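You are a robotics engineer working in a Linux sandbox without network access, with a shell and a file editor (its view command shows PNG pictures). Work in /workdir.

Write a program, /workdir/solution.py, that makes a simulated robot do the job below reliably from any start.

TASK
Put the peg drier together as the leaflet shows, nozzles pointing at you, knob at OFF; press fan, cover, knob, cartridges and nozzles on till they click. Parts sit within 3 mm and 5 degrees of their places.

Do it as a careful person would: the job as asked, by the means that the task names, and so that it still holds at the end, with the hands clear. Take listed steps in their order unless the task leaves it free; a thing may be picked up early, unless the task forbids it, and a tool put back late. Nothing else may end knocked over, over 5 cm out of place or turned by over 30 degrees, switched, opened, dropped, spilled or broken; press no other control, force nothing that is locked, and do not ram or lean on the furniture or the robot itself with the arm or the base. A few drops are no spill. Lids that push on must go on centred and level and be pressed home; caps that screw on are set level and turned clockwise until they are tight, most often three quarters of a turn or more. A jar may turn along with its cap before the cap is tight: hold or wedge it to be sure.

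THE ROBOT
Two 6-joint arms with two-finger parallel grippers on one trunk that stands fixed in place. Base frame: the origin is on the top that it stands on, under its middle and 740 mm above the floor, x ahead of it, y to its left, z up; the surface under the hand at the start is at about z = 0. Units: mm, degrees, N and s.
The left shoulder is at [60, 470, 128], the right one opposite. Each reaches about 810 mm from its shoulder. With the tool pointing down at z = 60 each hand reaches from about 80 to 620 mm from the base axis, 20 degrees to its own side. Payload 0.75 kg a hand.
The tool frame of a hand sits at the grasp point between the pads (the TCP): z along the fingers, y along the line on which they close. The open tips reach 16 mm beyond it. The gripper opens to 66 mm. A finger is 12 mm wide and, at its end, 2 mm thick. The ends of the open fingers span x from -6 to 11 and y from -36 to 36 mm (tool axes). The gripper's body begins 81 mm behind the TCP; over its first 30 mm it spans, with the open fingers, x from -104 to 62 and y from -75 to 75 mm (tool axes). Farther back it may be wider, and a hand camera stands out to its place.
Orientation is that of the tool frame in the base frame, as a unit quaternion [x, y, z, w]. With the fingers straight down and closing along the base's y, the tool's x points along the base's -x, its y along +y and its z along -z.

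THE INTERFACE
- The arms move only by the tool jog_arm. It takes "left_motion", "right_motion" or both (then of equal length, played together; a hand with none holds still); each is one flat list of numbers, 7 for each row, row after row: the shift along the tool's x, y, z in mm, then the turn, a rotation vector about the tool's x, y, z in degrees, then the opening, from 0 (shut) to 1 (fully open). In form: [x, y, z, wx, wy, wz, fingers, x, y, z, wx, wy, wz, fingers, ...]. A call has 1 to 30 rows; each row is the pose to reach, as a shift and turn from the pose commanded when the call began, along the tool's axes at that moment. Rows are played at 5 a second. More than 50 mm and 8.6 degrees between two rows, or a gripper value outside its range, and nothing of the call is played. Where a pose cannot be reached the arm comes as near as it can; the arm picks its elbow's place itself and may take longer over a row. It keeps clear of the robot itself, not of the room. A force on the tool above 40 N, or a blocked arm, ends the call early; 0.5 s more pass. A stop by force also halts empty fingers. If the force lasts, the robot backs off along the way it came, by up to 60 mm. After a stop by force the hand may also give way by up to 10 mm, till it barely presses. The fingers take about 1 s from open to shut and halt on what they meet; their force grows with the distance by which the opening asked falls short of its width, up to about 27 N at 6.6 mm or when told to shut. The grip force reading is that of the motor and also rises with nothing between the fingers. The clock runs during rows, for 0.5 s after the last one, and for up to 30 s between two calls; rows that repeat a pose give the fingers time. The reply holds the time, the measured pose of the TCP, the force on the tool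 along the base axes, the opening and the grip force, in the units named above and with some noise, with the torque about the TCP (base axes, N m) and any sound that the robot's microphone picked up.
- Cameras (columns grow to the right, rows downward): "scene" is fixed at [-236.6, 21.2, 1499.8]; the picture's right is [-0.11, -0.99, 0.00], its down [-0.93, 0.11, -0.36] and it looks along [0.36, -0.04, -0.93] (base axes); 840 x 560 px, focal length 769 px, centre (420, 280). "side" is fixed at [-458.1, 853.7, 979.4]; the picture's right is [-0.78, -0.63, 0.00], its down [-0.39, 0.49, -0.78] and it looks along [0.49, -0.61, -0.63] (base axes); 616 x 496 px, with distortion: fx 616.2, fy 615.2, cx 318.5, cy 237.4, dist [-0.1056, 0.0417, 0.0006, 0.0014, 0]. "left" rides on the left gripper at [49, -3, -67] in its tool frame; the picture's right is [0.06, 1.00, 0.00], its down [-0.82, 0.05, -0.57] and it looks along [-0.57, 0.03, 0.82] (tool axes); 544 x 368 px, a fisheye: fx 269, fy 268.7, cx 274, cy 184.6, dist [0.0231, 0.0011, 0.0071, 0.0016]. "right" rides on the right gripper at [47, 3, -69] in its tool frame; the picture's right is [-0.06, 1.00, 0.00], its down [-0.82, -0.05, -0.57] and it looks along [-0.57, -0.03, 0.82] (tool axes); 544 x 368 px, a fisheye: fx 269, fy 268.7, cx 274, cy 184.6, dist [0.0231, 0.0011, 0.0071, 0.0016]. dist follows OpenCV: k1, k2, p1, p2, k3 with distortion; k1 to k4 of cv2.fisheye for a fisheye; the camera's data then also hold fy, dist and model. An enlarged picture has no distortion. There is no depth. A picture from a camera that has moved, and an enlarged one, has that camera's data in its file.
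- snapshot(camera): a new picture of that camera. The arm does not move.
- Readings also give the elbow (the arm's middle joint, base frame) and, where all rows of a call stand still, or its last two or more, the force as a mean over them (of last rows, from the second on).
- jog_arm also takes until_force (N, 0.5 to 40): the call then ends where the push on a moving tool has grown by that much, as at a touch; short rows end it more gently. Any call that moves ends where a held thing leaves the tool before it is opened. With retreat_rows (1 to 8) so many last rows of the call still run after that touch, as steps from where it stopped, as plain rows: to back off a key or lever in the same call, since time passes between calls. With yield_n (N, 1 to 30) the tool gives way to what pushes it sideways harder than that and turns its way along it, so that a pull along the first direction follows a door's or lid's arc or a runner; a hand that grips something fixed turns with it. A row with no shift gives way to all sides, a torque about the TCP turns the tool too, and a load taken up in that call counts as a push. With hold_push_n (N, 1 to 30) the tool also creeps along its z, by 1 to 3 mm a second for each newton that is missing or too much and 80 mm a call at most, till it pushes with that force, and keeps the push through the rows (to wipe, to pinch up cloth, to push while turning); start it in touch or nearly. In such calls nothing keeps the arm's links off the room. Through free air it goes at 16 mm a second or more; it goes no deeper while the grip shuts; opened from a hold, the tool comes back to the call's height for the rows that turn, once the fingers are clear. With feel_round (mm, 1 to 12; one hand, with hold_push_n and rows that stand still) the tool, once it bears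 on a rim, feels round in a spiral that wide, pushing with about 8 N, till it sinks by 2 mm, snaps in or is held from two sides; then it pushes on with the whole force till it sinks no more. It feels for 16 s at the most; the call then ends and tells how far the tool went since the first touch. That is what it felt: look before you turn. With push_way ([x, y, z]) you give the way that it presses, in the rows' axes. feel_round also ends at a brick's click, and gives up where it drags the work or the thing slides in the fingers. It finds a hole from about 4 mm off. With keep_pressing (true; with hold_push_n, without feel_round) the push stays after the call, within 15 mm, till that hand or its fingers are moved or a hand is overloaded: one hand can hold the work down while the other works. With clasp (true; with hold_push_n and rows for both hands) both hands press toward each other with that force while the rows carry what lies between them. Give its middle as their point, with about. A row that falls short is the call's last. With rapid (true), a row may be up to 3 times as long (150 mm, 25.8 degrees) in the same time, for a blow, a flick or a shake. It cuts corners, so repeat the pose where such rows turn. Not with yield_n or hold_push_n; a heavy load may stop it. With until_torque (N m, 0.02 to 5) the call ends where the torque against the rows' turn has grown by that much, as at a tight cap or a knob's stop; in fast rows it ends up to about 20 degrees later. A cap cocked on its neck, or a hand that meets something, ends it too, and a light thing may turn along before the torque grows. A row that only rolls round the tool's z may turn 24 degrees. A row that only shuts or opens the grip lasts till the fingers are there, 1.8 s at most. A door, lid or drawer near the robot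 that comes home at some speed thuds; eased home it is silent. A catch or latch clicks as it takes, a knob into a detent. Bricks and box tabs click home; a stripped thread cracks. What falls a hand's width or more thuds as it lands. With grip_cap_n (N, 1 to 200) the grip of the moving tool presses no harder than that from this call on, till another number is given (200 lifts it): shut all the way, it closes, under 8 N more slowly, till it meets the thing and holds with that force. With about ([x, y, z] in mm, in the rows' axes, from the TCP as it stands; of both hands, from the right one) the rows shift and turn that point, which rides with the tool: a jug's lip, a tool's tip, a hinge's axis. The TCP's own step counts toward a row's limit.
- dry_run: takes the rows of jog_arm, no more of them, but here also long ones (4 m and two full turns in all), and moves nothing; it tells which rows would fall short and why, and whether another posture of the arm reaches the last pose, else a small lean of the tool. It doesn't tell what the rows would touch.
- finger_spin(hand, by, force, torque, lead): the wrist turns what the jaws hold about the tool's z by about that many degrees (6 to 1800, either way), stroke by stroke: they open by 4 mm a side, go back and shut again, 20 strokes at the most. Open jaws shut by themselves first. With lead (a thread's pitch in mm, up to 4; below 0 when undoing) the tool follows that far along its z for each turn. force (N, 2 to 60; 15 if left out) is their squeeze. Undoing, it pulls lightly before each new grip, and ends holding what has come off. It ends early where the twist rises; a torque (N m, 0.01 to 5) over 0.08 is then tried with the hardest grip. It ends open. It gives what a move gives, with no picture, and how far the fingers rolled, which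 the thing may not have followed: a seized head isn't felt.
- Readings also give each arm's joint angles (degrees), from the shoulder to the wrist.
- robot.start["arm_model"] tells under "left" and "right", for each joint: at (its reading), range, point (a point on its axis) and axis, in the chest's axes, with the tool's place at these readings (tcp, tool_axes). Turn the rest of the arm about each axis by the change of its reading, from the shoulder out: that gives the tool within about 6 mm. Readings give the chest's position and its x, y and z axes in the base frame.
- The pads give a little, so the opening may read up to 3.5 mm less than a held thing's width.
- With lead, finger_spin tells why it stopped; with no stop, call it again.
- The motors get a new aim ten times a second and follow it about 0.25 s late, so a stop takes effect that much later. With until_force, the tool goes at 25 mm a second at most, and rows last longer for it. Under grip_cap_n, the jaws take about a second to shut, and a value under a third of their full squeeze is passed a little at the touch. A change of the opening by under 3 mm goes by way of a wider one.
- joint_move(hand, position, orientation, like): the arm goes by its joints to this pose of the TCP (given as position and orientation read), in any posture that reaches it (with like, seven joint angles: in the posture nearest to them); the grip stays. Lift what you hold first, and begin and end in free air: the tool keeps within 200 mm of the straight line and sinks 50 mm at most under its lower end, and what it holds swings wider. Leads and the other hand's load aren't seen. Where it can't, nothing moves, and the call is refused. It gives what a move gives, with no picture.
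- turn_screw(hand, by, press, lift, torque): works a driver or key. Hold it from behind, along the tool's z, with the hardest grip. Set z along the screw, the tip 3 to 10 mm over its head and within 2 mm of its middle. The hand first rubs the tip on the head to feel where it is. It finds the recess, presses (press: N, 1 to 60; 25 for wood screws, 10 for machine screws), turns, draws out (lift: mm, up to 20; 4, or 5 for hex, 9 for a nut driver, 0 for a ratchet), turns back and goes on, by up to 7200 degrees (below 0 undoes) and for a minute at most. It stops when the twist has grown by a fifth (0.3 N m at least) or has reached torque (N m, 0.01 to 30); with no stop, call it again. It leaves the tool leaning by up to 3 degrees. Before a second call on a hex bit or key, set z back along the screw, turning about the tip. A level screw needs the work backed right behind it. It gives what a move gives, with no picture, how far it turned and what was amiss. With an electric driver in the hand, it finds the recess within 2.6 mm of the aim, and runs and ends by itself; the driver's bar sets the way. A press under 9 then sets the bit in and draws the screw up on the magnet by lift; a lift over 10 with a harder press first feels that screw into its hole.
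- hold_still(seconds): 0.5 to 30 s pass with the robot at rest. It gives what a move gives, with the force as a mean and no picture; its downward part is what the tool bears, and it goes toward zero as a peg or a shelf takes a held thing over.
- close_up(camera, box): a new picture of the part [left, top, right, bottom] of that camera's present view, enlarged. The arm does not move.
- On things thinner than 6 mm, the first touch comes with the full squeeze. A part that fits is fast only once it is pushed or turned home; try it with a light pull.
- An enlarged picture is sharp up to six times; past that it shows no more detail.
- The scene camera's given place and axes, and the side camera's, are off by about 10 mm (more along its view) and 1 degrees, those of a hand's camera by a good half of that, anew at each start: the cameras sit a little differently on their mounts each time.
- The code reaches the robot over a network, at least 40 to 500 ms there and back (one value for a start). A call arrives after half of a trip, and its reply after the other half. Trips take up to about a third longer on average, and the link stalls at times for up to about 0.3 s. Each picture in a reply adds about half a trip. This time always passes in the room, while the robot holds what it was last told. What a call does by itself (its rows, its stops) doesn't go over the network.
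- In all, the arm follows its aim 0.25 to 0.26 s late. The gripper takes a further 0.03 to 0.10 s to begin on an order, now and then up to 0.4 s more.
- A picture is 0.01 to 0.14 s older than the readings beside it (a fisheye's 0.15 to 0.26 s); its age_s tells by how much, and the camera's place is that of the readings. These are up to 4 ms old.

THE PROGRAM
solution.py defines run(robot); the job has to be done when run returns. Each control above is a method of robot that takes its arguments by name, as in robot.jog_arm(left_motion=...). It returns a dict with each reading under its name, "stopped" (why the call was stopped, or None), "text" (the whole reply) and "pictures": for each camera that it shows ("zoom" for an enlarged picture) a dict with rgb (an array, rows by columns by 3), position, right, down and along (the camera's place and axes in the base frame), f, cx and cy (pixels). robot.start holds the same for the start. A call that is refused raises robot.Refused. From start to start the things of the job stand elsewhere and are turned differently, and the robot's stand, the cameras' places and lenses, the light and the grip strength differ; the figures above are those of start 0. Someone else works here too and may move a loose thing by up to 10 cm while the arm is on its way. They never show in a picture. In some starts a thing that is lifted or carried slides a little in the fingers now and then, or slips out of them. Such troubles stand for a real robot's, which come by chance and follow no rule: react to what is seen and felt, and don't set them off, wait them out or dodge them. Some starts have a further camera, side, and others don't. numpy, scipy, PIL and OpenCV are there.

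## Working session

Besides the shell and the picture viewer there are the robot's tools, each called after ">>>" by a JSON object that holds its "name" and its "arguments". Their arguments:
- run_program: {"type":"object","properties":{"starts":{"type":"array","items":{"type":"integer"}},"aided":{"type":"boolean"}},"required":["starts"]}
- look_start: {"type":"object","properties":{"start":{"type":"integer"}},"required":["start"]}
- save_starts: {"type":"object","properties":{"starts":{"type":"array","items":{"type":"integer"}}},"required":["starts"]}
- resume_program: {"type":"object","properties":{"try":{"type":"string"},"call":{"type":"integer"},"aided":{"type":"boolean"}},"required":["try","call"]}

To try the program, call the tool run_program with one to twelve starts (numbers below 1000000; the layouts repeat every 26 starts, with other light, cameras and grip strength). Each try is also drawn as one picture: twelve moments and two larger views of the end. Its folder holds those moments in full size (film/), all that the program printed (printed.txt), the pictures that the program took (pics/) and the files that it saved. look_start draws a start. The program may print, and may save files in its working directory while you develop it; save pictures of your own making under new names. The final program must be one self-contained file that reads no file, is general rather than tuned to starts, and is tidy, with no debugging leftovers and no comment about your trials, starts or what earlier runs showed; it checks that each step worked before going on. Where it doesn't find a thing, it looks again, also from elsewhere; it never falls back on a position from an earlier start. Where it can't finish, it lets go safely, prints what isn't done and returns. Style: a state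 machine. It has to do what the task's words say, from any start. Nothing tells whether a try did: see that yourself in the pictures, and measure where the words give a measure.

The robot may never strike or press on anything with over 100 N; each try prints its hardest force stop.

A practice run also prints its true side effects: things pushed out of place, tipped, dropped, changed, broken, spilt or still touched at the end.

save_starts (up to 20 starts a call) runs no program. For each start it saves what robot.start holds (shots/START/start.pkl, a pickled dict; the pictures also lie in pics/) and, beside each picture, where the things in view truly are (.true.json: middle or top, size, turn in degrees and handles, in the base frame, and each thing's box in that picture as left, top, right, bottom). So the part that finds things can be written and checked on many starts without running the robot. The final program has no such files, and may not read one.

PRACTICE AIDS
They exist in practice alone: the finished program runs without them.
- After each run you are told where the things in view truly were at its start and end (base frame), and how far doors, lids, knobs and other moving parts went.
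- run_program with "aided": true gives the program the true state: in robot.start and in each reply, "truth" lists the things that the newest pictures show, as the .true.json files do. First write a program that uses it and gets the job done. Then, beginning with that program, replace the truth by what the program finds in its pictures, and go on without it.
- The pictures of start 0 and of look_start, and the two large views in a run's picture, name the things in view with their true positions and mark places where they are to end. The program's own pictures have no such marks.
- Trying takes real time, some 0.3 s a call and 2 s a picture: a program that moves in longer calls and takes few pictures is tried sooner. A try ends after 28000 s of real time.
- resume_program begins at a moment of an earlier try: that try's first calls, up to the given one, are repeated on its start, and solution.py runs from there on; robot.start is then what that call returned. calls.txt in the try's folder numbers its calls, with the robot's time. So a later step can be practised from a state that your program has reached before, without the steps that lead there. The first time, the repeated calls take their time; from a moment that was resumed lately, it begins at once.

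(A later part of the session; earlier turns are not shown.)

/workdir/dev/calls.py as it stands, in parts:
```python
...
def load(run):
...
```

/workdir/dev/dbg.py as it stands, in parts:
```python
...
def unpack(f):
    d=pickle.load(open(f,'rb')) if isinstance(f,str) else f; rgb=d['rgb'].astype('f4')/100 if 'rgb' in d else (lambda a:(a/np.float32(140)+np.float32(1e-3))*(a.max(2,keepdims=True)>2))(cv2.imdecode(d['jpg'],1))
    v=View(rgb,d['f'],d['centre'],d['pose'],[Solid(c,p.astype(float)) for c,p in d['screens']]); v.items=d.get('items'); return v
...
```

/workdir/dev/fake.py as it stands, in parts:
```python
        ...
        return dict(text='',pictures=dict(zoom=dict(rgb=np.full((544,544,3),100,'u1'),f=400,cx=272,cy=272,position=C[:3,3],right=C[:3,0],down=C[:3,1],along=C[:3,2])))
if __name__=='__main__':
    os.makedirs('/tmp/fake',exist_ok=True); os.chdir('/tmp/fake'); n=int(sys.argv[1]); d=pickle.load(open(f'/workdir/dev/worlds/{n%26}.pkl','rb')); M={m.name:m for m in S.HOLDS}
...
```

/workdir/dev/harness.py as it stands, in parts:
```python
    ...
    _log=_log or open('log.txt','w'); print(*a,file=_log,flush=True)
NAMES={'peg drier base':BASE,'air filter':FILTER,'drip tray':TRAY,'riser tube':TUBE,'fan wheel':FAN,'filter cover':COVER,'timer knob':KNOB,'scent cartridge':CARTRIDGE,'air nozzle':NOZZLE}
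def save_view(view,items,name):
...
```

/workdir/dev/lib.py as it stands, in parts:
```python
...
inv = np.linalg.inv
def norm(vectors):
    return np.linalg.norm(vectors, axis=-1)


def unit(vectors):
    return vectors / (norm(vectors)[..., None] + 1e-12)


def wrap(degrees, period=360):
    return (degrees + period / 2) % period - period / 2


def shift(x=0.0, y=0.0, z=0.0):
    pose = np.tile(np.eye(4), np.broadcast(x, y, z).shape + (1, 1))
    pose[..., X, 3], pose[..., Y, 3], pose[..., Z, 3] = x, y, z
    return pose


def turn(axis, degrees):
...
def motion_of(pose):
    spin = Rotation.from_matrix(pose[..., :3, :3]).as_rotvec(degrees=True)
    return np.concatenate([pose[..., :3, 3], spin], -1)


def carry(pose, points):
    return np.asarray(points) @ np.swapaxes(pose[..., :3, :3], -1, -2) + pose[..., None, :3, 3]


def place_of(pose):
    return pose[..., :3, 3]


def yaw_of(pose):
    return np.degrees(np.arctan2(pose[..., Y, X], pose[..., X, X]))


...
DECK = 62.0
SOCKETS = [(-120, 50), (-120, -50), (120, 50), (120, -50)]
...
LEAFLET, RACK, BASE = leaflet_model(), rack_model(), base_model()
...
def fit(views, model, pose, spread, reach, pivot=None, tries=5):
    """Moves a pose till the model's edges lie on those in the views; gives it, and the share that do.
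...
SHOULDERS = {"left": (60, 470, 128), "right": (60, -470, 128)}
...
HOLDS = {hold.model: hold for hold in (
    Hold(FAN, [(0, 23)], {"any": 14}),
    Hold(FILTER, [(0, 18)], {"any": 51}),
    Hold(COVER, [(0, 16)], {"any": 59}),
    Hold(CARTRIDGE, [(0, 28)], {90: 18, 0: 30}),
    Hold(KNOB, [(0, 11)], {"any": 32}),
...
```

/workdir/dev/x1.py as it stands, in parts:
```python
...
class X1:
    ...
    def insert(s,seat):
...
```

```bash
cd /workdir; export OMP_NUM_THREADS=1; python - <<'E'
import sys; sys.path.insert(0,'/workdir/dev')
from calls import *
np.set_printoptions(precision=0)
for s,lo,hi in ((9,123,136),(4,154,166)):
    rows=load(f'021_start{s}'); print('#',s)
    for r in rows:
        if not lo<=r['n']<=hi or r['name']!='jog_arm': continue
        t=[t for t in r['reply'].get('truth',[]) if 'base' in t['name']][0]; B=shift(*t['centre'][:2],DECK)@turn(Z,t['yaw']); o=f"{r['n']} z{t['centre'][2]} tilt{t['tilt']}"
        S=carry(B,[(x,y,7) for x,y in SOCKETS])
        for k,x in r['arms'].items():
            T=x['tool']; tip=carry(T,[(3,0,16)])[0]; c=S[norm(S-tip).argmin()]
            o+=f" | sock in tool {carry(inv(T),[c])[0]-[3,0,16]} zaxis {np.degrees(T[:2,2])} x {yaw_of(T):.0f} open {r['reply'][k+'_opening']}"
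        print(o)
E
```

```text
# 9
123 z38.0 tilt0 | sock in tool [-3.  2. -9.] zaxis [ 17. -17.] x 136 open 0.0 | sock in tool [  3.  -2. -10.] zaxis [0. 0.] x -90 open 0.0
124 z38.0 tilt0 | sock in tool [-3.  2. -9.] zaxis [ 17. -18.] x 136 open 0.0 | sock in tool [  2.  -2. -12.] zaxis [ 0. -0.] x -90 open 0.0
125 z38.0 tilt0 | sock in tool [-4.  1. -6.] zaxis [ 17. -18.] x 135 open 0.0 | sock in tool [ -2.   0. -12.] zaxis [-0. -0.] x -90 open 0.0
126 z38.0 tilt0 | sock in tool [-5.  1. -4.] zaxis [ 17. -18.] x 135 open 0.0 | sock in tool [  1.   3. -11.] zaxis [-0. -1.] x -90 open 0.0
127 z38.0 tilt0 | sock in tool [-5.  2. -3.] zaxis [ 17. -18.] x 134 open 0.0 | sock in tool [  2.   1. -11.] zaxis [-0. -0.] x -90 open 0.0
128 z38.0 tilt0 | sock in tool [-7.  1.  0.] zaxis [ 17. -18.] x 134 open 0.0 | sock in tool [  2.   2. -10.] zaxis [-0. -0.] x -90 open 0.0
129 z38.0 tilt0 | sock in tool [-6. -0.  1.] zaxis [ 18. -18.] x 135 open 0.0 | sock in tool [  3.   1. -10.] zaxis [-0. -0.] x -89 open 0.0
130 z38.0 tilt0 | sock in tool [-6.  1.  1.] zaxis [ 17. -18.] x 135 open 0.0 | sock in tool [  3.   1. -10.] zaxis [-0.  0.] x -89 open 0.0
131 z38.0 tilt0 | sock in tool [-8. -0.  3.] zaxis [ 18. -18.] x 135 open 0.0 | sock in tool [ 3.  3. -9.] zaxis [0. 0.] x -90 open 0.0
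132 z38.0 tilt0 | sock in tool [-8.  0.  4.] zaxis [ 18. -18.] x 135 open 0.0 | sock in tool [ 1.  5. -9.] zaxis [-0.  0.] x -89 open 0.0
133 z38.0 tilt0 | sock in tool [-7.  0.  5.] zaxis [ 19. -18.] x 136 open 0.0 | sock in tool [ 1.  4. -8.] zaxis [-0.  1.] x -89 open 0.0
134 z38.0 tilt0 | sock in tool [-8.  1.  5.] zaxis [ 19. -17.] x 136 open 0.0 | sock in tool [ 1.  6. -7.] zaxis [-0.  1.] x -89 open 0.0
135 z38.0 tilt0 | sock in tool [-8.  2.  4.] zaxis [ 19. -17.] x 136 open 0.0 | sock in tool [ 0.  7. -7.] zaxis [-0.  1.] x -88 open 0.0
136 z38.0 tilt0 | sock in tool [-7.  2.  3.] zaxis [ 19. -17.] x 137 open 0.0 | sock in tool [ 1.  6. -6.] zaxis [-1.  1.] x -88 open 0.0
# 4
154 z38.0 tilt0 | sock in tool [  4.   1. -13.] zaxis [0. 0.] x 30 open 0.1 | sock in tool [  4.  -3. -11.] zaxis [ 0. -0.] x -0 open 0.2
155 z38.0 tilt0 | sock in tool [  0.   1. -14.] zaxis [-1.  1.] x 30 open 0.1 | sock in tool [  5.  -5. -13.] zaxis [0. 0.] x -0 open 0.2
156 z38.0 tilt0 | sock in tool [  0.  -0. -12.] zaxis [-1.  1.] x 28 open 0.1 | sock in tool [  6.  -6. -11.] zaxis [0. 1.] x -0 open 0.2
157 z38.0 tilt0 | sock in tool [  1.  -1. -10.] zaxis [-1.  0.] x 28 open 0.1 | sock in tool [ 6. -6. -9.] zaxis [0. 0.] x -0 open 0.2
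158 z38.0 tilt0 | sock in tool [-0. -3. -9.] zaxis [-1. -0.] x 29 open 0.1 | sock in tool [ 8. -7. -8.] zaxis [1. 0.] x -1 open 0.2
159 z38.0 tilt0 | sock in tool [ 0. -3. -9.] zaxis [-0. -0.] x 29 open 0.1 | sock in tool [ 9. -6. -7.] zaxis [1. 0.] x -1 open 0.2
160 z38.0 tilt0 | sock in tool [ 2. -4. -9.] zaxis [ 0. -1.] x 29 open 0.1 | sock in tool [ 8. -5. -6.] zaxis [1. 0.] x -1 open 0.2
161 z38.0 tilt0 | sock in tool [ 2. -4. -8.] zaxis [-0. -0.] x 29 open 0.1 | sock in tool [ 9. -4. -6.] zaxis [1. 1.] x -1 open 0.2
162 z38.0 tilt0 | sock in tool [ 2. -4. -8.] zaxis [-0. -0.] x 29 open 0.1 | sock in tool [11. -4. -5.] zaxis [1. 1.] x -1 open 0.2
163 z38.0 tilt0 | sock in tool [ 2. -5. -7.] zaxis [-0. -0.] x 29 open 0.1 | sock in tool [ 9. -4. -5.] zaxis [1. 0.] x -1 open 0.2
164 z38.0 tilt0 | sock in tool [ 3. -4. -7.] zaxis [-0. -0.] x 29 open 0.1 | sock in tool [10. -3. -5.] zaxis [1. 0.] x -2 open 0.2
165 z38.0 tilt0 | sock in tool [ 2. -4. -7.] zaxis [-0. -0.] x 30 open 0.1 | sock in tool [10. -2. -5.] zaxis [1. 0.] x -2 open 0.2
166 z38.0 tilt0 | sock in tool [ 1. -5. -9.] zaxis [-0.  0.] x 30 open 0.1 | sock in tool [12. -2. -4.] zaxis [1. 0.] x -2 open 0.2
```

```bash
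cd /workdir; export OMP_NUM_THREADS=1; grep -E "missing|SETBACK|truth-goal.*" runs/021_start5/log.txt | grep -B3 -A3 "tray does not" | cut -c1-150; cat > dev/brief.py <<'E'
"""one line per move from log.txt"""
import sys,re
for d in sys.argv[1:]:
    print('##',d); out=[]; st=''
    for l in open(f'/workdir/runs/{d}/log.txt'):
        l=l.rstrip(); w=l.split()
        if l[0].isalpha():
            st=w[0]
            if st=='APPROACH': out.append(f"\n{w[1]} {cur}")
            if st=='ENTER': out.append(' E')
            if st=='PRESS': out.append(' P')
            if st in('TURN_BASE','EXAMINE','SURVEY','ADJUST','INSPECT'): out.append(' '+st[:4]+w[1])
        elif w[0]=='==': cur=f"{w[1][0].upper()} {w[2][:4]} L{w[w.index('lean')+1]} "+('' if 'seat' in w else 'table')
        elif w[0]=='fit' and st not in('CALIBRATE','ENTER') and 'sight' not in w[1] and 'examine' not in w[1]: out.append(' '+w[1].split('_')[-2][:2]+(w[2][4:] if w[2][2]=='0' else '99'))
        elif w[0]=='SETBACK': out.append(' !!'+' '.join(w[2:])[:26])
        elif w[0].startswith('press'): out.append('.')
        elif w[0].startswith('touch') and st=='ENTER': out.append('v')
        elif w[0]=='!' and 'heard' in l: out.append('<'+l.split('heard: ')[1][:4]+'>')
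    print(re.sub(r'\.{4,}',lambda m:f'.{len(m[0])}',''.join(out)))
E
python dev/brief.py 021_start{2,11,14,22,25} | grep -v -E "table he[89].$" | cut -c1-170
```

```text
    truth-goal [3.23 2.76 0.28] yaw 179.4 tilt 1
    truth-goal [1.61 1.73 0.99] yaw -0.7 tilt 2
    truth-goal [4.28 2.67 1.01] yaw -0.5 tilt 0
  SETBACK the tray does not go home #504
    missing [] base [263.87 -20.02  62.  ] 89.5
    truth-goal [4.13 3.02 0.  ] yaw 179.5 tilt 0
    truth-goal [4. 1. 0.] yaw -180.0 tilt 0
## 021_start2
 SURV#49
#59 L fan L35  he88 ba92 Evvvv he92 ba93 Evvvv P..<snap>. ch00 ch00
#168 L filt L35  !!clear way for the left arm SURV#180 he97
#206 L filt L35  he93 ba94 Evvvv he90 ba88 Evvvvvv he90 ba90 Evvvvvvvv !!filter does not go home #4 SURV#431 he96
#482 R filt L12  he88 ba94 Evvv P... ch86 ch88 !!filter does not sit in its SURV#541
#552 R filt L0  he86 ba85 Evvvv P.. ch79 ch80
#627 R cove L12  he99 ba94 Evvvv P.4<snap>. ch99 ch25
#690 R cart L12  he99 ba94 Ev P.6<snap>. ch99 ch97 EXAM#730
#780 R cart L0  he84 ba89 Ev P.5<snap>. ch99 ch91
#817 R knob L0  he95 ba92 Ev P..<snap>. ch99 ch99
#850 L tray L12  he99 ba99 Evvvv he99 ba99 Evvvvvv he99 ba97 Evvvvvvvv !!tray does not go home #105 SURV#1061 he99
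#1085 L tray L0  he92 ba98 Evv P... ch88 ch87
#1155 R tray L12  he99 ba99 Evvvv he99 ba99 Evvvv P.. ch97 ch97
#1265 R tube L-35  he97 se73 Ev P.6 ch94 ch61
#1306 R tube L-35  he93 se00 !!seat for the tube is not w SURV#1321 he88
#1346 L tube L-25  he96 se70 Ev P.5 ch99 ch63
#1382 R tube L12  he97 se82 Ev P.5 ch93 ch55 EXAM#1416
#1445 R tube L-12  he97 se87 Ev P.8 ch98 ch56
#1482 R nozz L-12 table he74 he75
#1511 L nozz L-35  he91 se89 Ev P.4<snap>. ch91 ch39
#1571 L nozz L-25  he93 se99 Ev P.6<snap>. ch94 ch35
#1608 R nozz L-12  he88 se97 Ev P.4<snap>. ch93 ch27
#1643 R nozz L0  he86 se75 Ev P...<snap>. ch97 ch50 INSP#1677
## 021_start11
 SURV#40
#46 L fan L35  he89 ba88 Evvvv he88 ba90 Evvvvvv he90 ba88 Evvvvvvvv !!fan does not go home #266 SURV#268 he91
#287 L fan L35  he87 ba88 Evvvv he91 ba86 Evvvvvv he91 ba86 Evvvvvvvv !!fan does not go home #506 SURV#508 he91
#528 L fan L-35  he85 ba86 Evvvv he85 ba80 Evvvvvv he86 ba82 Ev P.8 ch79 ch31
#703 R filt L35  he96 ba77 Evvvv he92 ba74 ba74 Evvvvvv he94 ba80 Evvvvvvvv !!filter does not go home #9 SURV#924 he98
#946 R filt L12  he89 ba88 Evvvv he92 ba91 Evvvv P... ch95 ch96
#1062 R cove L-12  he98 ba91 Evvv P...<snap>. ch99 ch19
#1122 R cart L25  he99 ba95 Evvvv he98 ba87 Evvvvvv he99 ba87 Evvvvv P.5<snap>. ch99 ch87
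#1338 R cart L0  he99 ba93 Evv P.5<snap>. ch99 ch97
#1385 R knob L0  he96 ba86 Evvvv P.<snap>. ch99 ch96
#1445 L tray L12  he98 ba99 Evvvv he99 ba99 Evvvvvv he99 ba99 Evvvvvvvv !!tray does not go home #165 SURV#1658 he99
#1679 L tray L0  he83 ba91 Ev P.. ch92 ch89
#1711 R tray L25  he95 ba76 Evvvv he95 ba74 ba74 Evvvvvv P... ch99 ch96
#1840 R tube L-48  he97 se00 !!seat for the tube is not w SURV#1856 he94
#1875 L tube L-25  he97 se68 Evv P.8 ch85 ch65
#1926 R tube L-35  he96 se00 !!seat for the tube is not w SURV#1940 he91
#1960 L tube L-25  he95 se73 Ev P.7 ch99 ch64
#1998 R tube L-25  he93 se68 Evv P.6 ch88 ch61 EXAM#2051
#2055 R tube L-75 table !!clear way for the right ar SURV#2067 he91
#2084 R tube L-12  he98 se82 Ev P.7 ch99 ch52
#2120 R nozz L-12 table he80 he81
#2149 L nozz L-35  he93 se91 Ev P.4<snap>. ch97 ch39
#2188 R nozz L-25  he87 se97 Ev P.5<snap>. ch91 ch35
#2224 R nozz L-48  he86 se87 Ev P.6<snap>. ch85 ch30
#2265 R nozz L-12  he97 se99 Ev P...<snap>. ch96 ch23 INSP#2298
## 021_start14
 SURV#51
#63 L fan L25  he93 ba84 Evvvv he93 ba84 Evvvvvv he90 ba83 Evvvvvvvv !!fan does not go home #291 SURV#293 he92
#317 L fan L12  he94 ba99 Evvvv he95 ba99 Evvvvvv he96 ba99 Evvvvvvvv !!fan does not go home #529 SURV#531 he86
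#557 L fan L0  he94 ba93 Evv P.<snap>. ch00 ch00
#603 L filt L0  he89 ba77 Ev P... ch76 ch77
#637 L cove L-12  he99 ba97 Evv P.5<snap>. ch99 ch18
#682 R cart L-12  he91 ba88 Evv P.4<snap>. ch99 ch48
#729 R cart L-12  he88 ba97 Evvvv P...<snap>. ch99 ch46
#798 R knob L0  he95 ba93 Ev P..<snap>. ch99 ch92
#832 L tray L12  he94 ba96 Evvvv P... ch96 ch96
#922 R tray L12  he97 ba99 Ev P.. ch94 ch94
#954 R tube L-25  he98 se72 Ev P.7 ch84 ch50
#991 R tube L-25  he94 se78 Evvv P.5 ch87 ch50
#1050 R tube L-12  he95 se85 Ev P.6 ch99 ch52
#1084 R tube L-25  he97 se81 Evv P.6 ch99 ch57
#1127 R nozz L-12  he83 se98 Ev P.4<snap>. ch97 ch15
#1161 R nozz L-25  he76 he78 se98 Ev P.4<snap>. ch99 ch43
#1196 R nozz L-35  he76 he76 se88 Ev P...<snap>. ch94 ch30
#1255 L nozz L-25  he83 se97 Ev P.5<snap>. ch92 ch34 INSP#1292
## 021_start22
 SURV#50
#60 L fan L25  he89 ba87 Evvv P..<snap>. ch00 ch00
#122 L filt L12  he86 ba90 Ev P... ch90 ch90
#154 L cove L-12  he97 ba89 Ev P...<snap>.<pop> ch99 ch22
#190 R cart L12  he99 ba89 Evvv P.4<snap>. ch99 ch93
#245 R cart L-35  he90 ba89 Ev P.5<snap>. ch99 ch57
#280 R knob L0  he94 ba92 Ev P..<snap>. ch99 ch94
#315 L tray L12  he97 ba99 Evv P.. ch96 ch95
#384 R tray L12  he97 ba99 Ev P... ch98 ch95
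#417 R tube L-35  he92 se00 !!seat for the tube is not w SURV#434 he84
#457 R tube L35  he66 he89 se67 Ev P.4 he89 se77 Ev P.5 he89 se75 Ev P.5 !!tube does not go home #536 SURV#538 he89
#565 R tube L-35  he99 se82 Ev P.6 ch98 ch58
#599 R tube L-25  he97 se83 Ev P.5 ch86 ch52
#637 R tube L-12  he97 se83 Ev P.7 ch96 ch49
#673 R nozz L-48 table he90 EXAM#696
#721 R tube L-12  he98 se94 Ev P.6 ch99 ch53
#757 R nozz L-48  he83 se96 Ev P.5<snap>. ch96 ch29
#815 L nozz L-12  he89 se99 Ev P.6<snap>. ch97 ch21
#856 R nozz L-12  he94 se97 Ev P.5<snap>. ch96 ch52
#892 R nozz L12  he93 se98 Ev P.6<snap>. ch99 ch92 INSP#929
## 021_start25
 SURV#50
#61 L fan L35  he85 ba81 Evvvv he86 ba82 Evvvvvv P..<snap>. ch00 ch00
#196 L filt L35  he93 ba90 Evvvv he93 ba88 Evv P.4 ch95 ch97
#296 L cove L35  he99 ba91 Ev P.7<snap>. ch99 ch27
#338 R cart L25  he99 ba92 Evvvv he99 ba91 Evvvvvv he99 ba89 Evvvvvvvv !!cartridge does not go home SURV#545 he99
#569 R cart L-25  he94 ba92 Ev P.6<snap>. ch99 ch51
#608 R cart L0  he83 ba83 Ev P.5<snap>. ch99 ch90
#645 R knob L0  he97 ba86 Ev P.4<snap>. ch99 ch99
#685 L tray L12  he96 ba99 Ev P... ch95 ch97
#745 R tray L12  he99 ba99 Evv P... ch99 ch99
#788 R tube L-48  he98 se00 !!seat for the tube is not w SURV#804 he99
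#830 L tube L-25  he95 se67 Ev P.4 ch85 ch61
#867 R tube L-25  he93 se69 Evv P.6 ch93 ch69
#914 R tube L-35  he93 se00 !!seat for the tube is not w SURV#929 he93
#955 L tube L-25  he95 se76 Ev P.5 ch99 ch59 EXAM#991
#1017 R tube L-12  he99 se78 Ev P.6 ch99 ch48
#1053 R nozz L-25 table he71 he71
#1079 L nozz L-25  he85 se96 Ev P.5<snap>. ch95 ch34
#1119 R nozz L-48 
#1121 R nozz L-48 
#1123 R nozz L-48  he82 se96 Ev P.7<snap>. ch95 ch29
#1188 L nozz L-25  he84 se99 Ev P.6<snap>. ch94 ch33 EXAM#1226
#1253 R nozz L-12  he94 se99 Ev P.4<snap>. ch98 ch17 INSP#1287
```

```bash
cd /workdir; export OMP_NUM_THREADS=1; cat > dev/laterr.py <<'E'
"""true offset of the held part from its true seat minus the believed one, per ENTER, in level tool axes (x toward camera, y closing)"""
import sys; sys.path.insert(0,'/workdir/dev')
from calls import *
from itertools import groupby
np.set_printoptions(precision=1)
N={'filter':'air filter','tray':'drip tray','tube':'riser tube','fan':'fan wheel','cover':'filter cover','knob':'timer knob','cartridge':'scent cartridge','nozzle':'air nozzle'}; M={m.name:m for m in HOLDS}
def near(r,name,p):
    ts=[t for t in r['reply'].get('truth',[]) if t['name']==N[name]]
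    t=min(ts,key=lambda t:norm(np.array(t['centre'])-p),default=None)
    return t if t and norm(np.array(t['centre'])-p)<30 else None
def table(run):
    rows=load(run); end=[r for r in rows if r['reply'].get('truth')]; out=[]
    for st,g in groupby(rows,key=lambda r:r['state']):
        g=list(g)
        if st!='enter': continue
        s,a=[(s,a) for s,a in g[0]['arms'].items() if a['held']][0]; m=M[a['held']]; G=g[0]['goal']; home=carry(G,[m.middle])[0]
        fin=next((t for t in (near(r,m.name,home) for r in end[::-1][:60]) if t),None)
        if not fin: continue
        E=[]; A=[]; L=[]
        for r in g:
            x=r['arms'][s]; P=x['tool']@x['grasp']; c=carry(P,[m.middle])[0]; t=near(r,m.name,c)
            if t and r['name']=='jog_arm' and P[2,3]-G[2,3]>{'tube':27,'nozzle':18,'cover':19,'fan':12.5,'filter':6,'tray':7,'knob':10,'cartridge':14}[m.name]+1.5:
                E.append(np.array(t['centre'])-fin['centre']-(c-home)); A.append(t['tilt']); L.append(wrap(t['yaw']-fin['yaw']-yaw_of(P)+yaw_of(G),180))
        if not E: continue
        T=x['tool']; y=unit(T[:3,1]*[1,1,0]); xx=np.cross(y,[0,0,-1.]); e=np.mean(E,0); rad=unit((place_of(T)-SHOULDERS[s])*[1,1,0])
        out.append(dict(n=g[0]['n'],s=s,m=m.name,e=e,t=np.array([e@xx,e@y,e[2]]),r=np.array([e@rad,e@np.cross([0,0,1],rad)]),tilt=np.mean(A),yaw=np.mean(L),lean=np.degrees(np.arcsin(T[:3,2]@xx)),q=x['q'],next=rows[rows.index(g[-1])+1]['state'] if g[-1] is not rows[-1] else '',gy=x['grasp']))
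    return out
if __name__=='__main__':
    for run in sys.argv[2:]:
        print('#',run); last=None
        for o in table(run):
            if o['m'][:3] not in sys.argv[1] and sys.argv[1]!='all': continue
            key=(o['s'],o['m'],round(o['lean']/5))
            if key==last and o['m'] not in('tube','nozzle'): continue
            last=key
            print(o['n'],o['s'][0],o['m'][:4],f"L{o['lean']:.0f}",'tool',o['t'],'rad',o['r'],f"tilt {o['tilt']:.1f}",f"yaw {o['yaw']:.1f}" if M[o['m']].period else '',f"q3 {o['q'][2]:.0f}",o['next'][0])
E
sed -i 's/rows\[rows.index(g\[-1\])+1\]/rows[g[-1]["n"]]/' dev/laterr.py; python dev/laterr.py fan,fil,cov,car,kno,tra 021_start{2,11,14,25}
```

```text
# 021_start2
74 l fan L32 tool [-0.3 -2.1 -0.8] rad [-0.9  1.9] tilt 1.3  q3 47 l
222 l filt L33 tool [-2.  -1.   1.7] rad [-1.2  1.9] tilt 4.1  q3 41 l
272 l filt L32 tool [-2.2 -1.5  1.6] rad [-1.1  2.4] tilt 4.0  q3 40 l
340 l filt L38 tool [-2.1 -1.1  1.3] rad [-1.3  2. ] tilt 2.9  q3 51 r
497 r filt L13 tool [-0.3 -1.3  1.5] rad [0.5 1.2] tilt 2.1  q3 63 p
567 r filt L-4 tool [0.4 0.  1.4] rad [-0.2  0.3] tilt 1.4  q3 52 p
641 r cove L11 tool [ 0.4 -0.8 -0.6] rad [-0.3  0.8] tilt 1.3  q3 58 p
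706 r cart L11 tool [ 0.2 -0.6  0.8] rad [-0.1  0.6] tilt 0.7 yaw -0.0 q3 50 p
796 r cart L-1 tool [-0.3 -0.4  0.6] rad [-0.1 -0.5] tilt 1.0 yaw 0.6 q3 77 p
831 r knob L-1 tool [0.3 0.3 0.4] rad [-0.2  0.4] tilt 0.2 yaw 0.0 q3 70 p
864 l tray L11 tool [ 1.7 -1.7  0. ] rad [0.  2.4] tilt 0.7 yaw -0.0 q3 69 l
1099 l tray L2 tool [-0.2 -0.2  0.3] rad [ 0.2 -0. ] tilt 0.9 yaw -0.4 q3 54 p
1171 r tray L12 tool [-0.1 -1.   0.6] rad [0.7 0.7] tilt 0.5 yaw -0.2 q3 99 l
# 021_start11
60 l fan L35 tool [ 1.2 -1.7 -0.7] rad [1.7 1.2] tilt 1.2  q3 43 l
543 l fan L-37 tool [ 1.   0.8 -2.1] rad [-0.8  0.9] tilt 1.7  q3 53 l
722 r filt L32 tool [ 3.  -0.4  2. ] rad [ 2.8 -1.2] tilt 2.5  q3 74 l
960 r filt L13 tool [1.7 1.9 1. ] rad [ 2.5 -0.6] tilt 1.3  q3 49 l
1003 r filt L11 tool [1.2 1.3 1.1] rad [ 1.7 -0.4] tilt 1.5  q3 53 p
1081 r cove L-12 tool [-0.1 -0.8 -1.2] rad [ 0.1 -0.8] tilt 0.5  q3 55 p
1137 r cart L25 tool [1.5 1.5 0.2] rad [ 2.1 -0.2] tilt 1.0 yaw -0.0 q3 55 l
1354 r cart L1 tool [ 0.7 -2.3  0. ] rad [ 1.2 -2.1] tilt 0.9 yaw -0.0 q3 66 p
1399 r knob L1 tool [ 1.1 -0.5  0. ] rad [-1.   0.6] tilt 0.8 yaw 0.0 q3 64 p
1459 l tray L12 tool [ 2.1 -0.6  0.1] rad [0.9 2. ] tilt 1.1 yaw 0.9 q3 65 l
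1693 l tray L-0 tool [1.2 0.3 0. ] rad [-1.  -0.8] tilt 0.4 yaw 0.7 q3 58 p
1727 r tray L25 tool [ 2.5 -0.9  0.1] rad [ 2.5 -1. ] tilt 0.9 yaw -0.1 q3 102 l
# 021_start14
77 l fan L28 tool [ 0.4 -1.7 -0.3] rad [1.4 1. ] tilt 1.8  q3 80 l
331 l fan L11 tool [ 3.8  0.3 -0.7] rad [2.2 3.1] tilt 1.4  q3 61 l
572 l fan L-1 tool [-0.6  2.  -1.5] rad [0. 2.] tilt 1.1  q3 58 p
617 l filt L0 tool [-0.1  1.7  1.3] rad [-0.4  1.6] tilt 1.5  q3 57 p
651 l cove L-12 tool [ 0.3  2.  -2. ] rad [-0.8  1.8] tilt 1.1  q3 73 p
697 r cart L-13 tool [ 0.4  0.3 -0.1] rad [0.3 0.4] tilt 0.3 yaw 0.0 q3 63 p
813 r knob L0 tool [1.8 0.2 0.5] rad [-0.4  1.8] tilt 0.2 yaw -0.2 q3 84 p
846 l tray L12 tool [1.2 0.4 0.1] rad [-1.  -0.8] tilt 0.7 yaw -0.0 q3 88 p
937 r tray L11 tool [1.5 0.2 0.2] rad [-0.2  1.5] tilt 0.7 yaw -0.4 q3 110 p
# 021_start25
78 l fan L33 tool [-2.   0.2 -0.7] rad [-1.8 -0.9] tilt 2.0  q3 53 l
212 l filt L29 tool [-2.   0.3  1. ] rad [-2.   0.5] tilt 3.1  q3 42 l
311 l cove L36 tool [-2.1  1.5 -1.5] rad [-2.5 -0.6] tilt 0.3  q3 57 p
352 r cart L25 tool [-2.2 -0.6 -0.7] rad [-2.1 -0.8] tilt 3.6 yaw 0.1 q3 52 l
584 r cart L-27 tool [ 0.6 -0.1 -0. ] rad [-0.4  0.4] tilt 1.0 yaw 0.1 q3 49 p
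624 r cart L-1 tool [ 0.2 -0.7  0.8] rad [-0.7 -0.3] tilt 1.2 yaw -0.6 q3 65 p
660 r knob L-1 tool [-0.4  0.7  0. ] rad [-0.3  0.7] tilt 0.2 yaw 0.1 q3 61 p
701 l tray L12 tool [-0.8  0.2 -0.1] rad [-0.3 -0.7] tilt 1.0 yaw 0.2 q3 77 p
761 r tray L11 tool [-0.7 -1.   0.1] rad [0.2 1.2] tilt 0.9 yaw 0.0 q3 95 p
```

```bash
cd /workdir; export OMP_NUM_THREADS=1; cat > dev/laterr2.py <<'E'
import sys,glob; sys.path.insert(0,'/workdir/dev')
from laterr import *
from dbg import unpack
np.set_printoptions(precision=1)
for run in sys.argv[1:]:
    rows=load(run); end=[r for r in rows if r['reply'].get('truth')]; last=None; print('#',run)
    for o in table(run):
        if o['m'] in('tube','nozzle'): continue
        key=(o['s'],o['m'],round(o['lean']/5))
        if key==last: continue
        last=key; n=o['n']; r=rows[n-1]; G=r['goal']; s=o['s']; m=M[o['m']]; home=carry(G,[m.middle])[0]
        f=[f for k in range(n-1,n-5,-1) for f in glob.glob(f'/workdir/runs/{run}/fits/{k:04d}_measure_base_base.pkl')][0]; k=int(f.split('/')[-1][:4])
        v=unpack(f); B=v.items[0][1]; pv=shift(*home[:2],DECK); F,a=fit([v],BASE,B,[5,5,8,2,2,2],3,pv,8)
        fin=next(t for t in (near(q,m.name,home) for q in end[::-1][:60]) if t)
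        j=next(q for q in rows[k-1::-1] if q['name']!='close_up'); x=j['arms'][s]; c=carry(x['tool']@r['arms'][s]['grasp'],[m.middle])[0]; t=near(j,m.name,c)
        e0=np.array(t['centre'])-fin['centre']-(c-home) if t else np.zeros(3)*np.nan
        print(n,s[0],m.name[:4],f"L{o['lean']:.0f}",'peck',o['e'],'peek',e0,'off',(c-home).round(0),f'free a{a:.2f}',motion_of(inv(pv)@F@inv(B)@pv))
E
python dev/laterr2.py 021_start{2,11,14,25}
```

```text
# 021_start2
74 l fan L32 peck [ 1.   1.8 -0.8] peek [ 0.7  1.7 -0.8] off [-47.  13.  45.] free a0.92 [-0.   0.1  0.  -0.  -0.  -0. ]
222 l filt L33 peck [0.8 2.  1.7] peek [0.4 1.7 2.1] off [-18. -46.  33.] free a0.94 [-0.  -0.1  0.1  0.1  0.   0. ]
272 l filt L32 peck [1.3 2.3 1.6] peek [1.2 2.8 1.3] off [18. 46. 33.] free a0.88 [-0.1 -0.   0.2 -0.1 -0.2 -0. ]
340 l filt L38 peck [0.8 2.2 1.3] peek [0.4 2.6 1.7] off [-30.  39.  33.] free a0.90 [-0.  0.  0. -0.  0.  0.]
497 r filt L13 peck [-0.5  1.2  1.5] peek [-0.2  0.8  0.8] off [-39. -32.  35.] free a0.95 [-0. -0.  0.  0. -0.  0.]
567 r filt L-4 peck [-0.4  0.   1.4] peek [ 0.  -0.2  1.4] off [ 33. -39.  34.] free a0.85 [ 0.  -0.  -0.   0.1 -0.1  0. ]
641 r cove L11 peck [-0.8  0.3 -0.6] peek [-0.6  0.2 -0.5] off [-38. -33.  47.] free a0.93 [-0.  -0.   0.1  0.1  0.   0. ]
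706 r cart L11 peck [-0.6  0.2  0.8] peek [-0.6  0.8  0.3] off [-25. -22.  44.] free a0.94 [ 0. -0. -0.  0.  0.  0.]
796 r cart L-1 peck [ 0.3 -0.4  0.6] peek [-0.4 -0.6  0.3] off [30. 22. 44.] free a0.92 [-0.5  0.2 -0.1 -0.2 -0.5  0.4]
831 r knob L-1 peck [-0.5  0.1  0.4] peek [-0.7  0.7  0.7] off [-5. 35. 38.] free a0.93 [ 0.  -0.  -0.1 -0.  -0.1  0. ]
864 l tray L11 peck [1.9 1.5 0. ] peek [ 1.2  1.7 -0.1] off [-10.  49.  38.] free a0.97 [ 0.3 -0.7 -1.5 -1.1 -0.6  0.3]
1099 l tray L2 peck [ 0.1 -0.2  0.3] peek [ 0.2  0.3 -0.1] off [20. 47. 35.] free a0.98 [-0.  -0.  -0.1 -0.  -0.   0. ]
1171 r tray L12 peck [0.  1.  0.6] peek [-0.4  1.4  0.9] off [-19. -49.  34.] free a1.00 [-0.2 -0.3  0.1  0.4 -0.3  0.2]
# 021_start11
60 l fan L35 peck [ 2.  -0.6 -0.7] peek [ 2.1 -0.  -0.8] off [18. 45. 41.] free a0.89 [-0.   0.  -0.  -0.1 -0.   0. ]
543 l fan L-37 peck [ 0.2  1.3 -2.1] peek [ 0.6  1.8 -1.7] off [20.  0. 46.] free a0.86 [-0.1  0.1  0.1  0.  -0.   0.1]
722 r filt L32 peck [2.8 1.2 2. ] peek [3.4 0.6 1.8] off [38. 28. 32.] free a0.81 [ 0.2 -0.1  0.3  0.2 -0.3  0.1]
960 r filt L13 peck [2.2 1.3 1. ] peek [1.9 1.7 1. ] off [  9. -53.  36.] free a0.89 [-0.   0.  -0.1 -0.   0.   0. ]
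1003 r filt L11 peck [1.5 1.  1.1] peek [1.  1.7 0.9] off [-38. -32.  36.] free a0.94 [ 0.1  0.  -0.1 -0.1 -0.  -0. ]
1081 r cove L-12 peck [ 0.7 -0.5 -1.2] peek [-0.5 -1.4 -1.6] off [ 49. -20.  49.] free a0.86 [ 0.  -0.1 -0.2  0.   0.1  0. ]
1137 r cart L25 peck [1.4 1.5 0.2] peek [1.3 1.5 0.5] off [-10. -35.  45.] free a0.94 [-0.  0.  0. -0. -0. -0.]
1354 r cart L1 peck [ 2.3 -0.6  0. ] peek [ 2.7 -1.2 -0.4] off [ 6. 21. 47.] free a0.92 [-0.1  0.  -0.  -0.  -0.1  0. ]
1399 r knob L1 peck [-1.1 -0.5  0. ] peek [-1.  -0.5 -0.2] off [ 36. -13.  42.] free a0.88 [-0.   0.2 -0.1 -0.  -0.1  0. ]
1459 l tray L12 peck [2.1 0.6 0.1] peek [ 3.2  0.6 -0.4] off [-12.  48.  36.] free a1.00 [-0.   0.4  0.  -0.7 -0.  -0.4]
1693 l tray L-0 peck [-1.2  0.3  0. ] peek [-1.6  0.7 -0.1] off [ 1.  1. 35.] free a0.91 [-0.1 -0.  -0.1 -0.1 -0.   0.1]
1727 r tray L25 peck [2.5 0.8 0.1] peek [2.1 0.7 0.4] off [-19. -47.  37.] free a0.84 [-0.4 -0.2  1.6 -1.4 -1.5  0.6]
# 021_start14
77 l fan L28 peck [ 1.4 -1.  -0.3] peek [ 1.  -0.5 -0. ] off [42. 30. 42.] free a0.87 [ 0.1  1.2  2.1 -0.   0.6 -0. ]
331 l fan L11 peck [ 3.7 -1.  -0.7] peek [ 3.2 -1.1  0.5] off [-21.   6.  42.] free a0.99 [-0.  0.  0. -0. -0. -0.]
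572 l fan L-1 peck [ 1.9  0.7 -1.5] peek [ 2.2  0.9 -1.4] off [ 19. -28.  40.] free a0.95 [-0.1  0.   0.  -0.2 -0.4  0.1]
617 l filt L0 peck [1.4 0.9 1.3] peek [0.6 1.2 1.1] off [51.  6. 39.] free a0.77 [ 0.2 -0.3 -0.9  0.4  0.9 -0.2]
651 l cove L-12 peck [ 1.5  1.4 -2. ] peek [ 1.   1.5 -2. ] off [-17. -50.  50.] free a0.95 [-1.   0.3  0.5  0.1 -1.   0.2]
697 r cart L-13 peck [-0.3  0.4 -0.1] peek [-0.6  0.3  0. ] off [22.  4. 45.] free a0.87 [-0.   0.  -0.1 -0.  -0.1 -0. ]
813 r knob L0 peck [-1.8 -0.   0.5] peek [-1.7 -0.1  0.9] off [ 35. -11.  41.] free a0.93 [ 0.   0.1  0.  -0.   0.  -0. ]
846 l tray L12 peck [-1.2  0.5  0.1] peek [-2.3  0.5  0.4] off [21. 46. 37.] free a0.96 [-0.2  0.  -0.6 -0.9  0.3  0.2]
937 r tray L11 peck [-1.5  0.4  0.2] peek [-1.4  0.4  0. ] off [  8. -48.  38.] free a1.00 [-0.1 -0.  -0.2  0.4 -0.  -0.2]
# 021_start25
78 l fan L33 peck [-1.8  0.8 -0.7] peek [-1.9  1.3 -0.2] off [-49. -10.  45.] free a0.81 [-0.1  0.1  0.1 -0.  -0.1  0. ]
212 l filt L29 peck [-0.8  1.9  1. ] peek [-0.6  1.3  0.5] off [20. 45. 35.] free a0.91 [-0.   0.1  0.1 -0.  -0.1  0. ]
311 l cove L36 peck [-2.   1.6 -1.5] peek [-1.5  2.  -0.9] off [-15. -47.  47.] free a0.94 [-0.  -0.   0.2  0.1 -0.1  0. ]
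352 r cart L25 peck [-0.6 -2.2 -0.7] peek [-0.7 -2.1 -0.5] off [-12. -34.  44.] free a0.95 [ 0. -0.  0.  0.  0.  0.]
584 r cart L-27 peck [-0.6 -0.1 -0. ] peek [-0.7  0.6  0.5] off [-13. -35.  43.] free a0.94 [-0.   0.1  0.  -0.  -0.  -0. ]
624 r cart L-1 peck [-0.3 -0.7  0.8] peek [ 0.  -1.3  0.5] off [28. 22. 42.] free a0.85 [ 0.3 -0.1  0.   0.1  0.3 -0.2]
660 r knob L-1 peck [-0.8  0.2  0. ] peek [-0.7  0.9 -0.5] off [-33.  11.  38.] free a0.86 [ 0. -0.  0.  0.  0. -0.]
701 l tray L12 peck [-0.8 -0.2 -0.1] peek [-0.4  0.   0.4] off [-10.  48.  36.] free a1.00 [-0.   0.5 -0.1 -1.3 -0.1 -0.6]
761 r tray L11 peck [-0.7  1.   0.1] peek [-1.9  0.3 -0.4] off [  9. -50.  36.] free a1.00 [ 0.1 -0.1 -0.2  0.6  0.1  0.3]
```

```bash
cd /workdir && ls && wc -l src/*.py
```

```text
build.py
dev
pics
runs
shots
solution.py
src
start0
top.py
v
   154 src/a_geometry.py
   185 src/b_models.py
   250 src/c_vision.py
   409 src/d_arm.py
   198 src/e_survey.py
   294 src/f_plan.py
    35 src/g_calibration.py
   487 src/h_job.py
  2012 total
```

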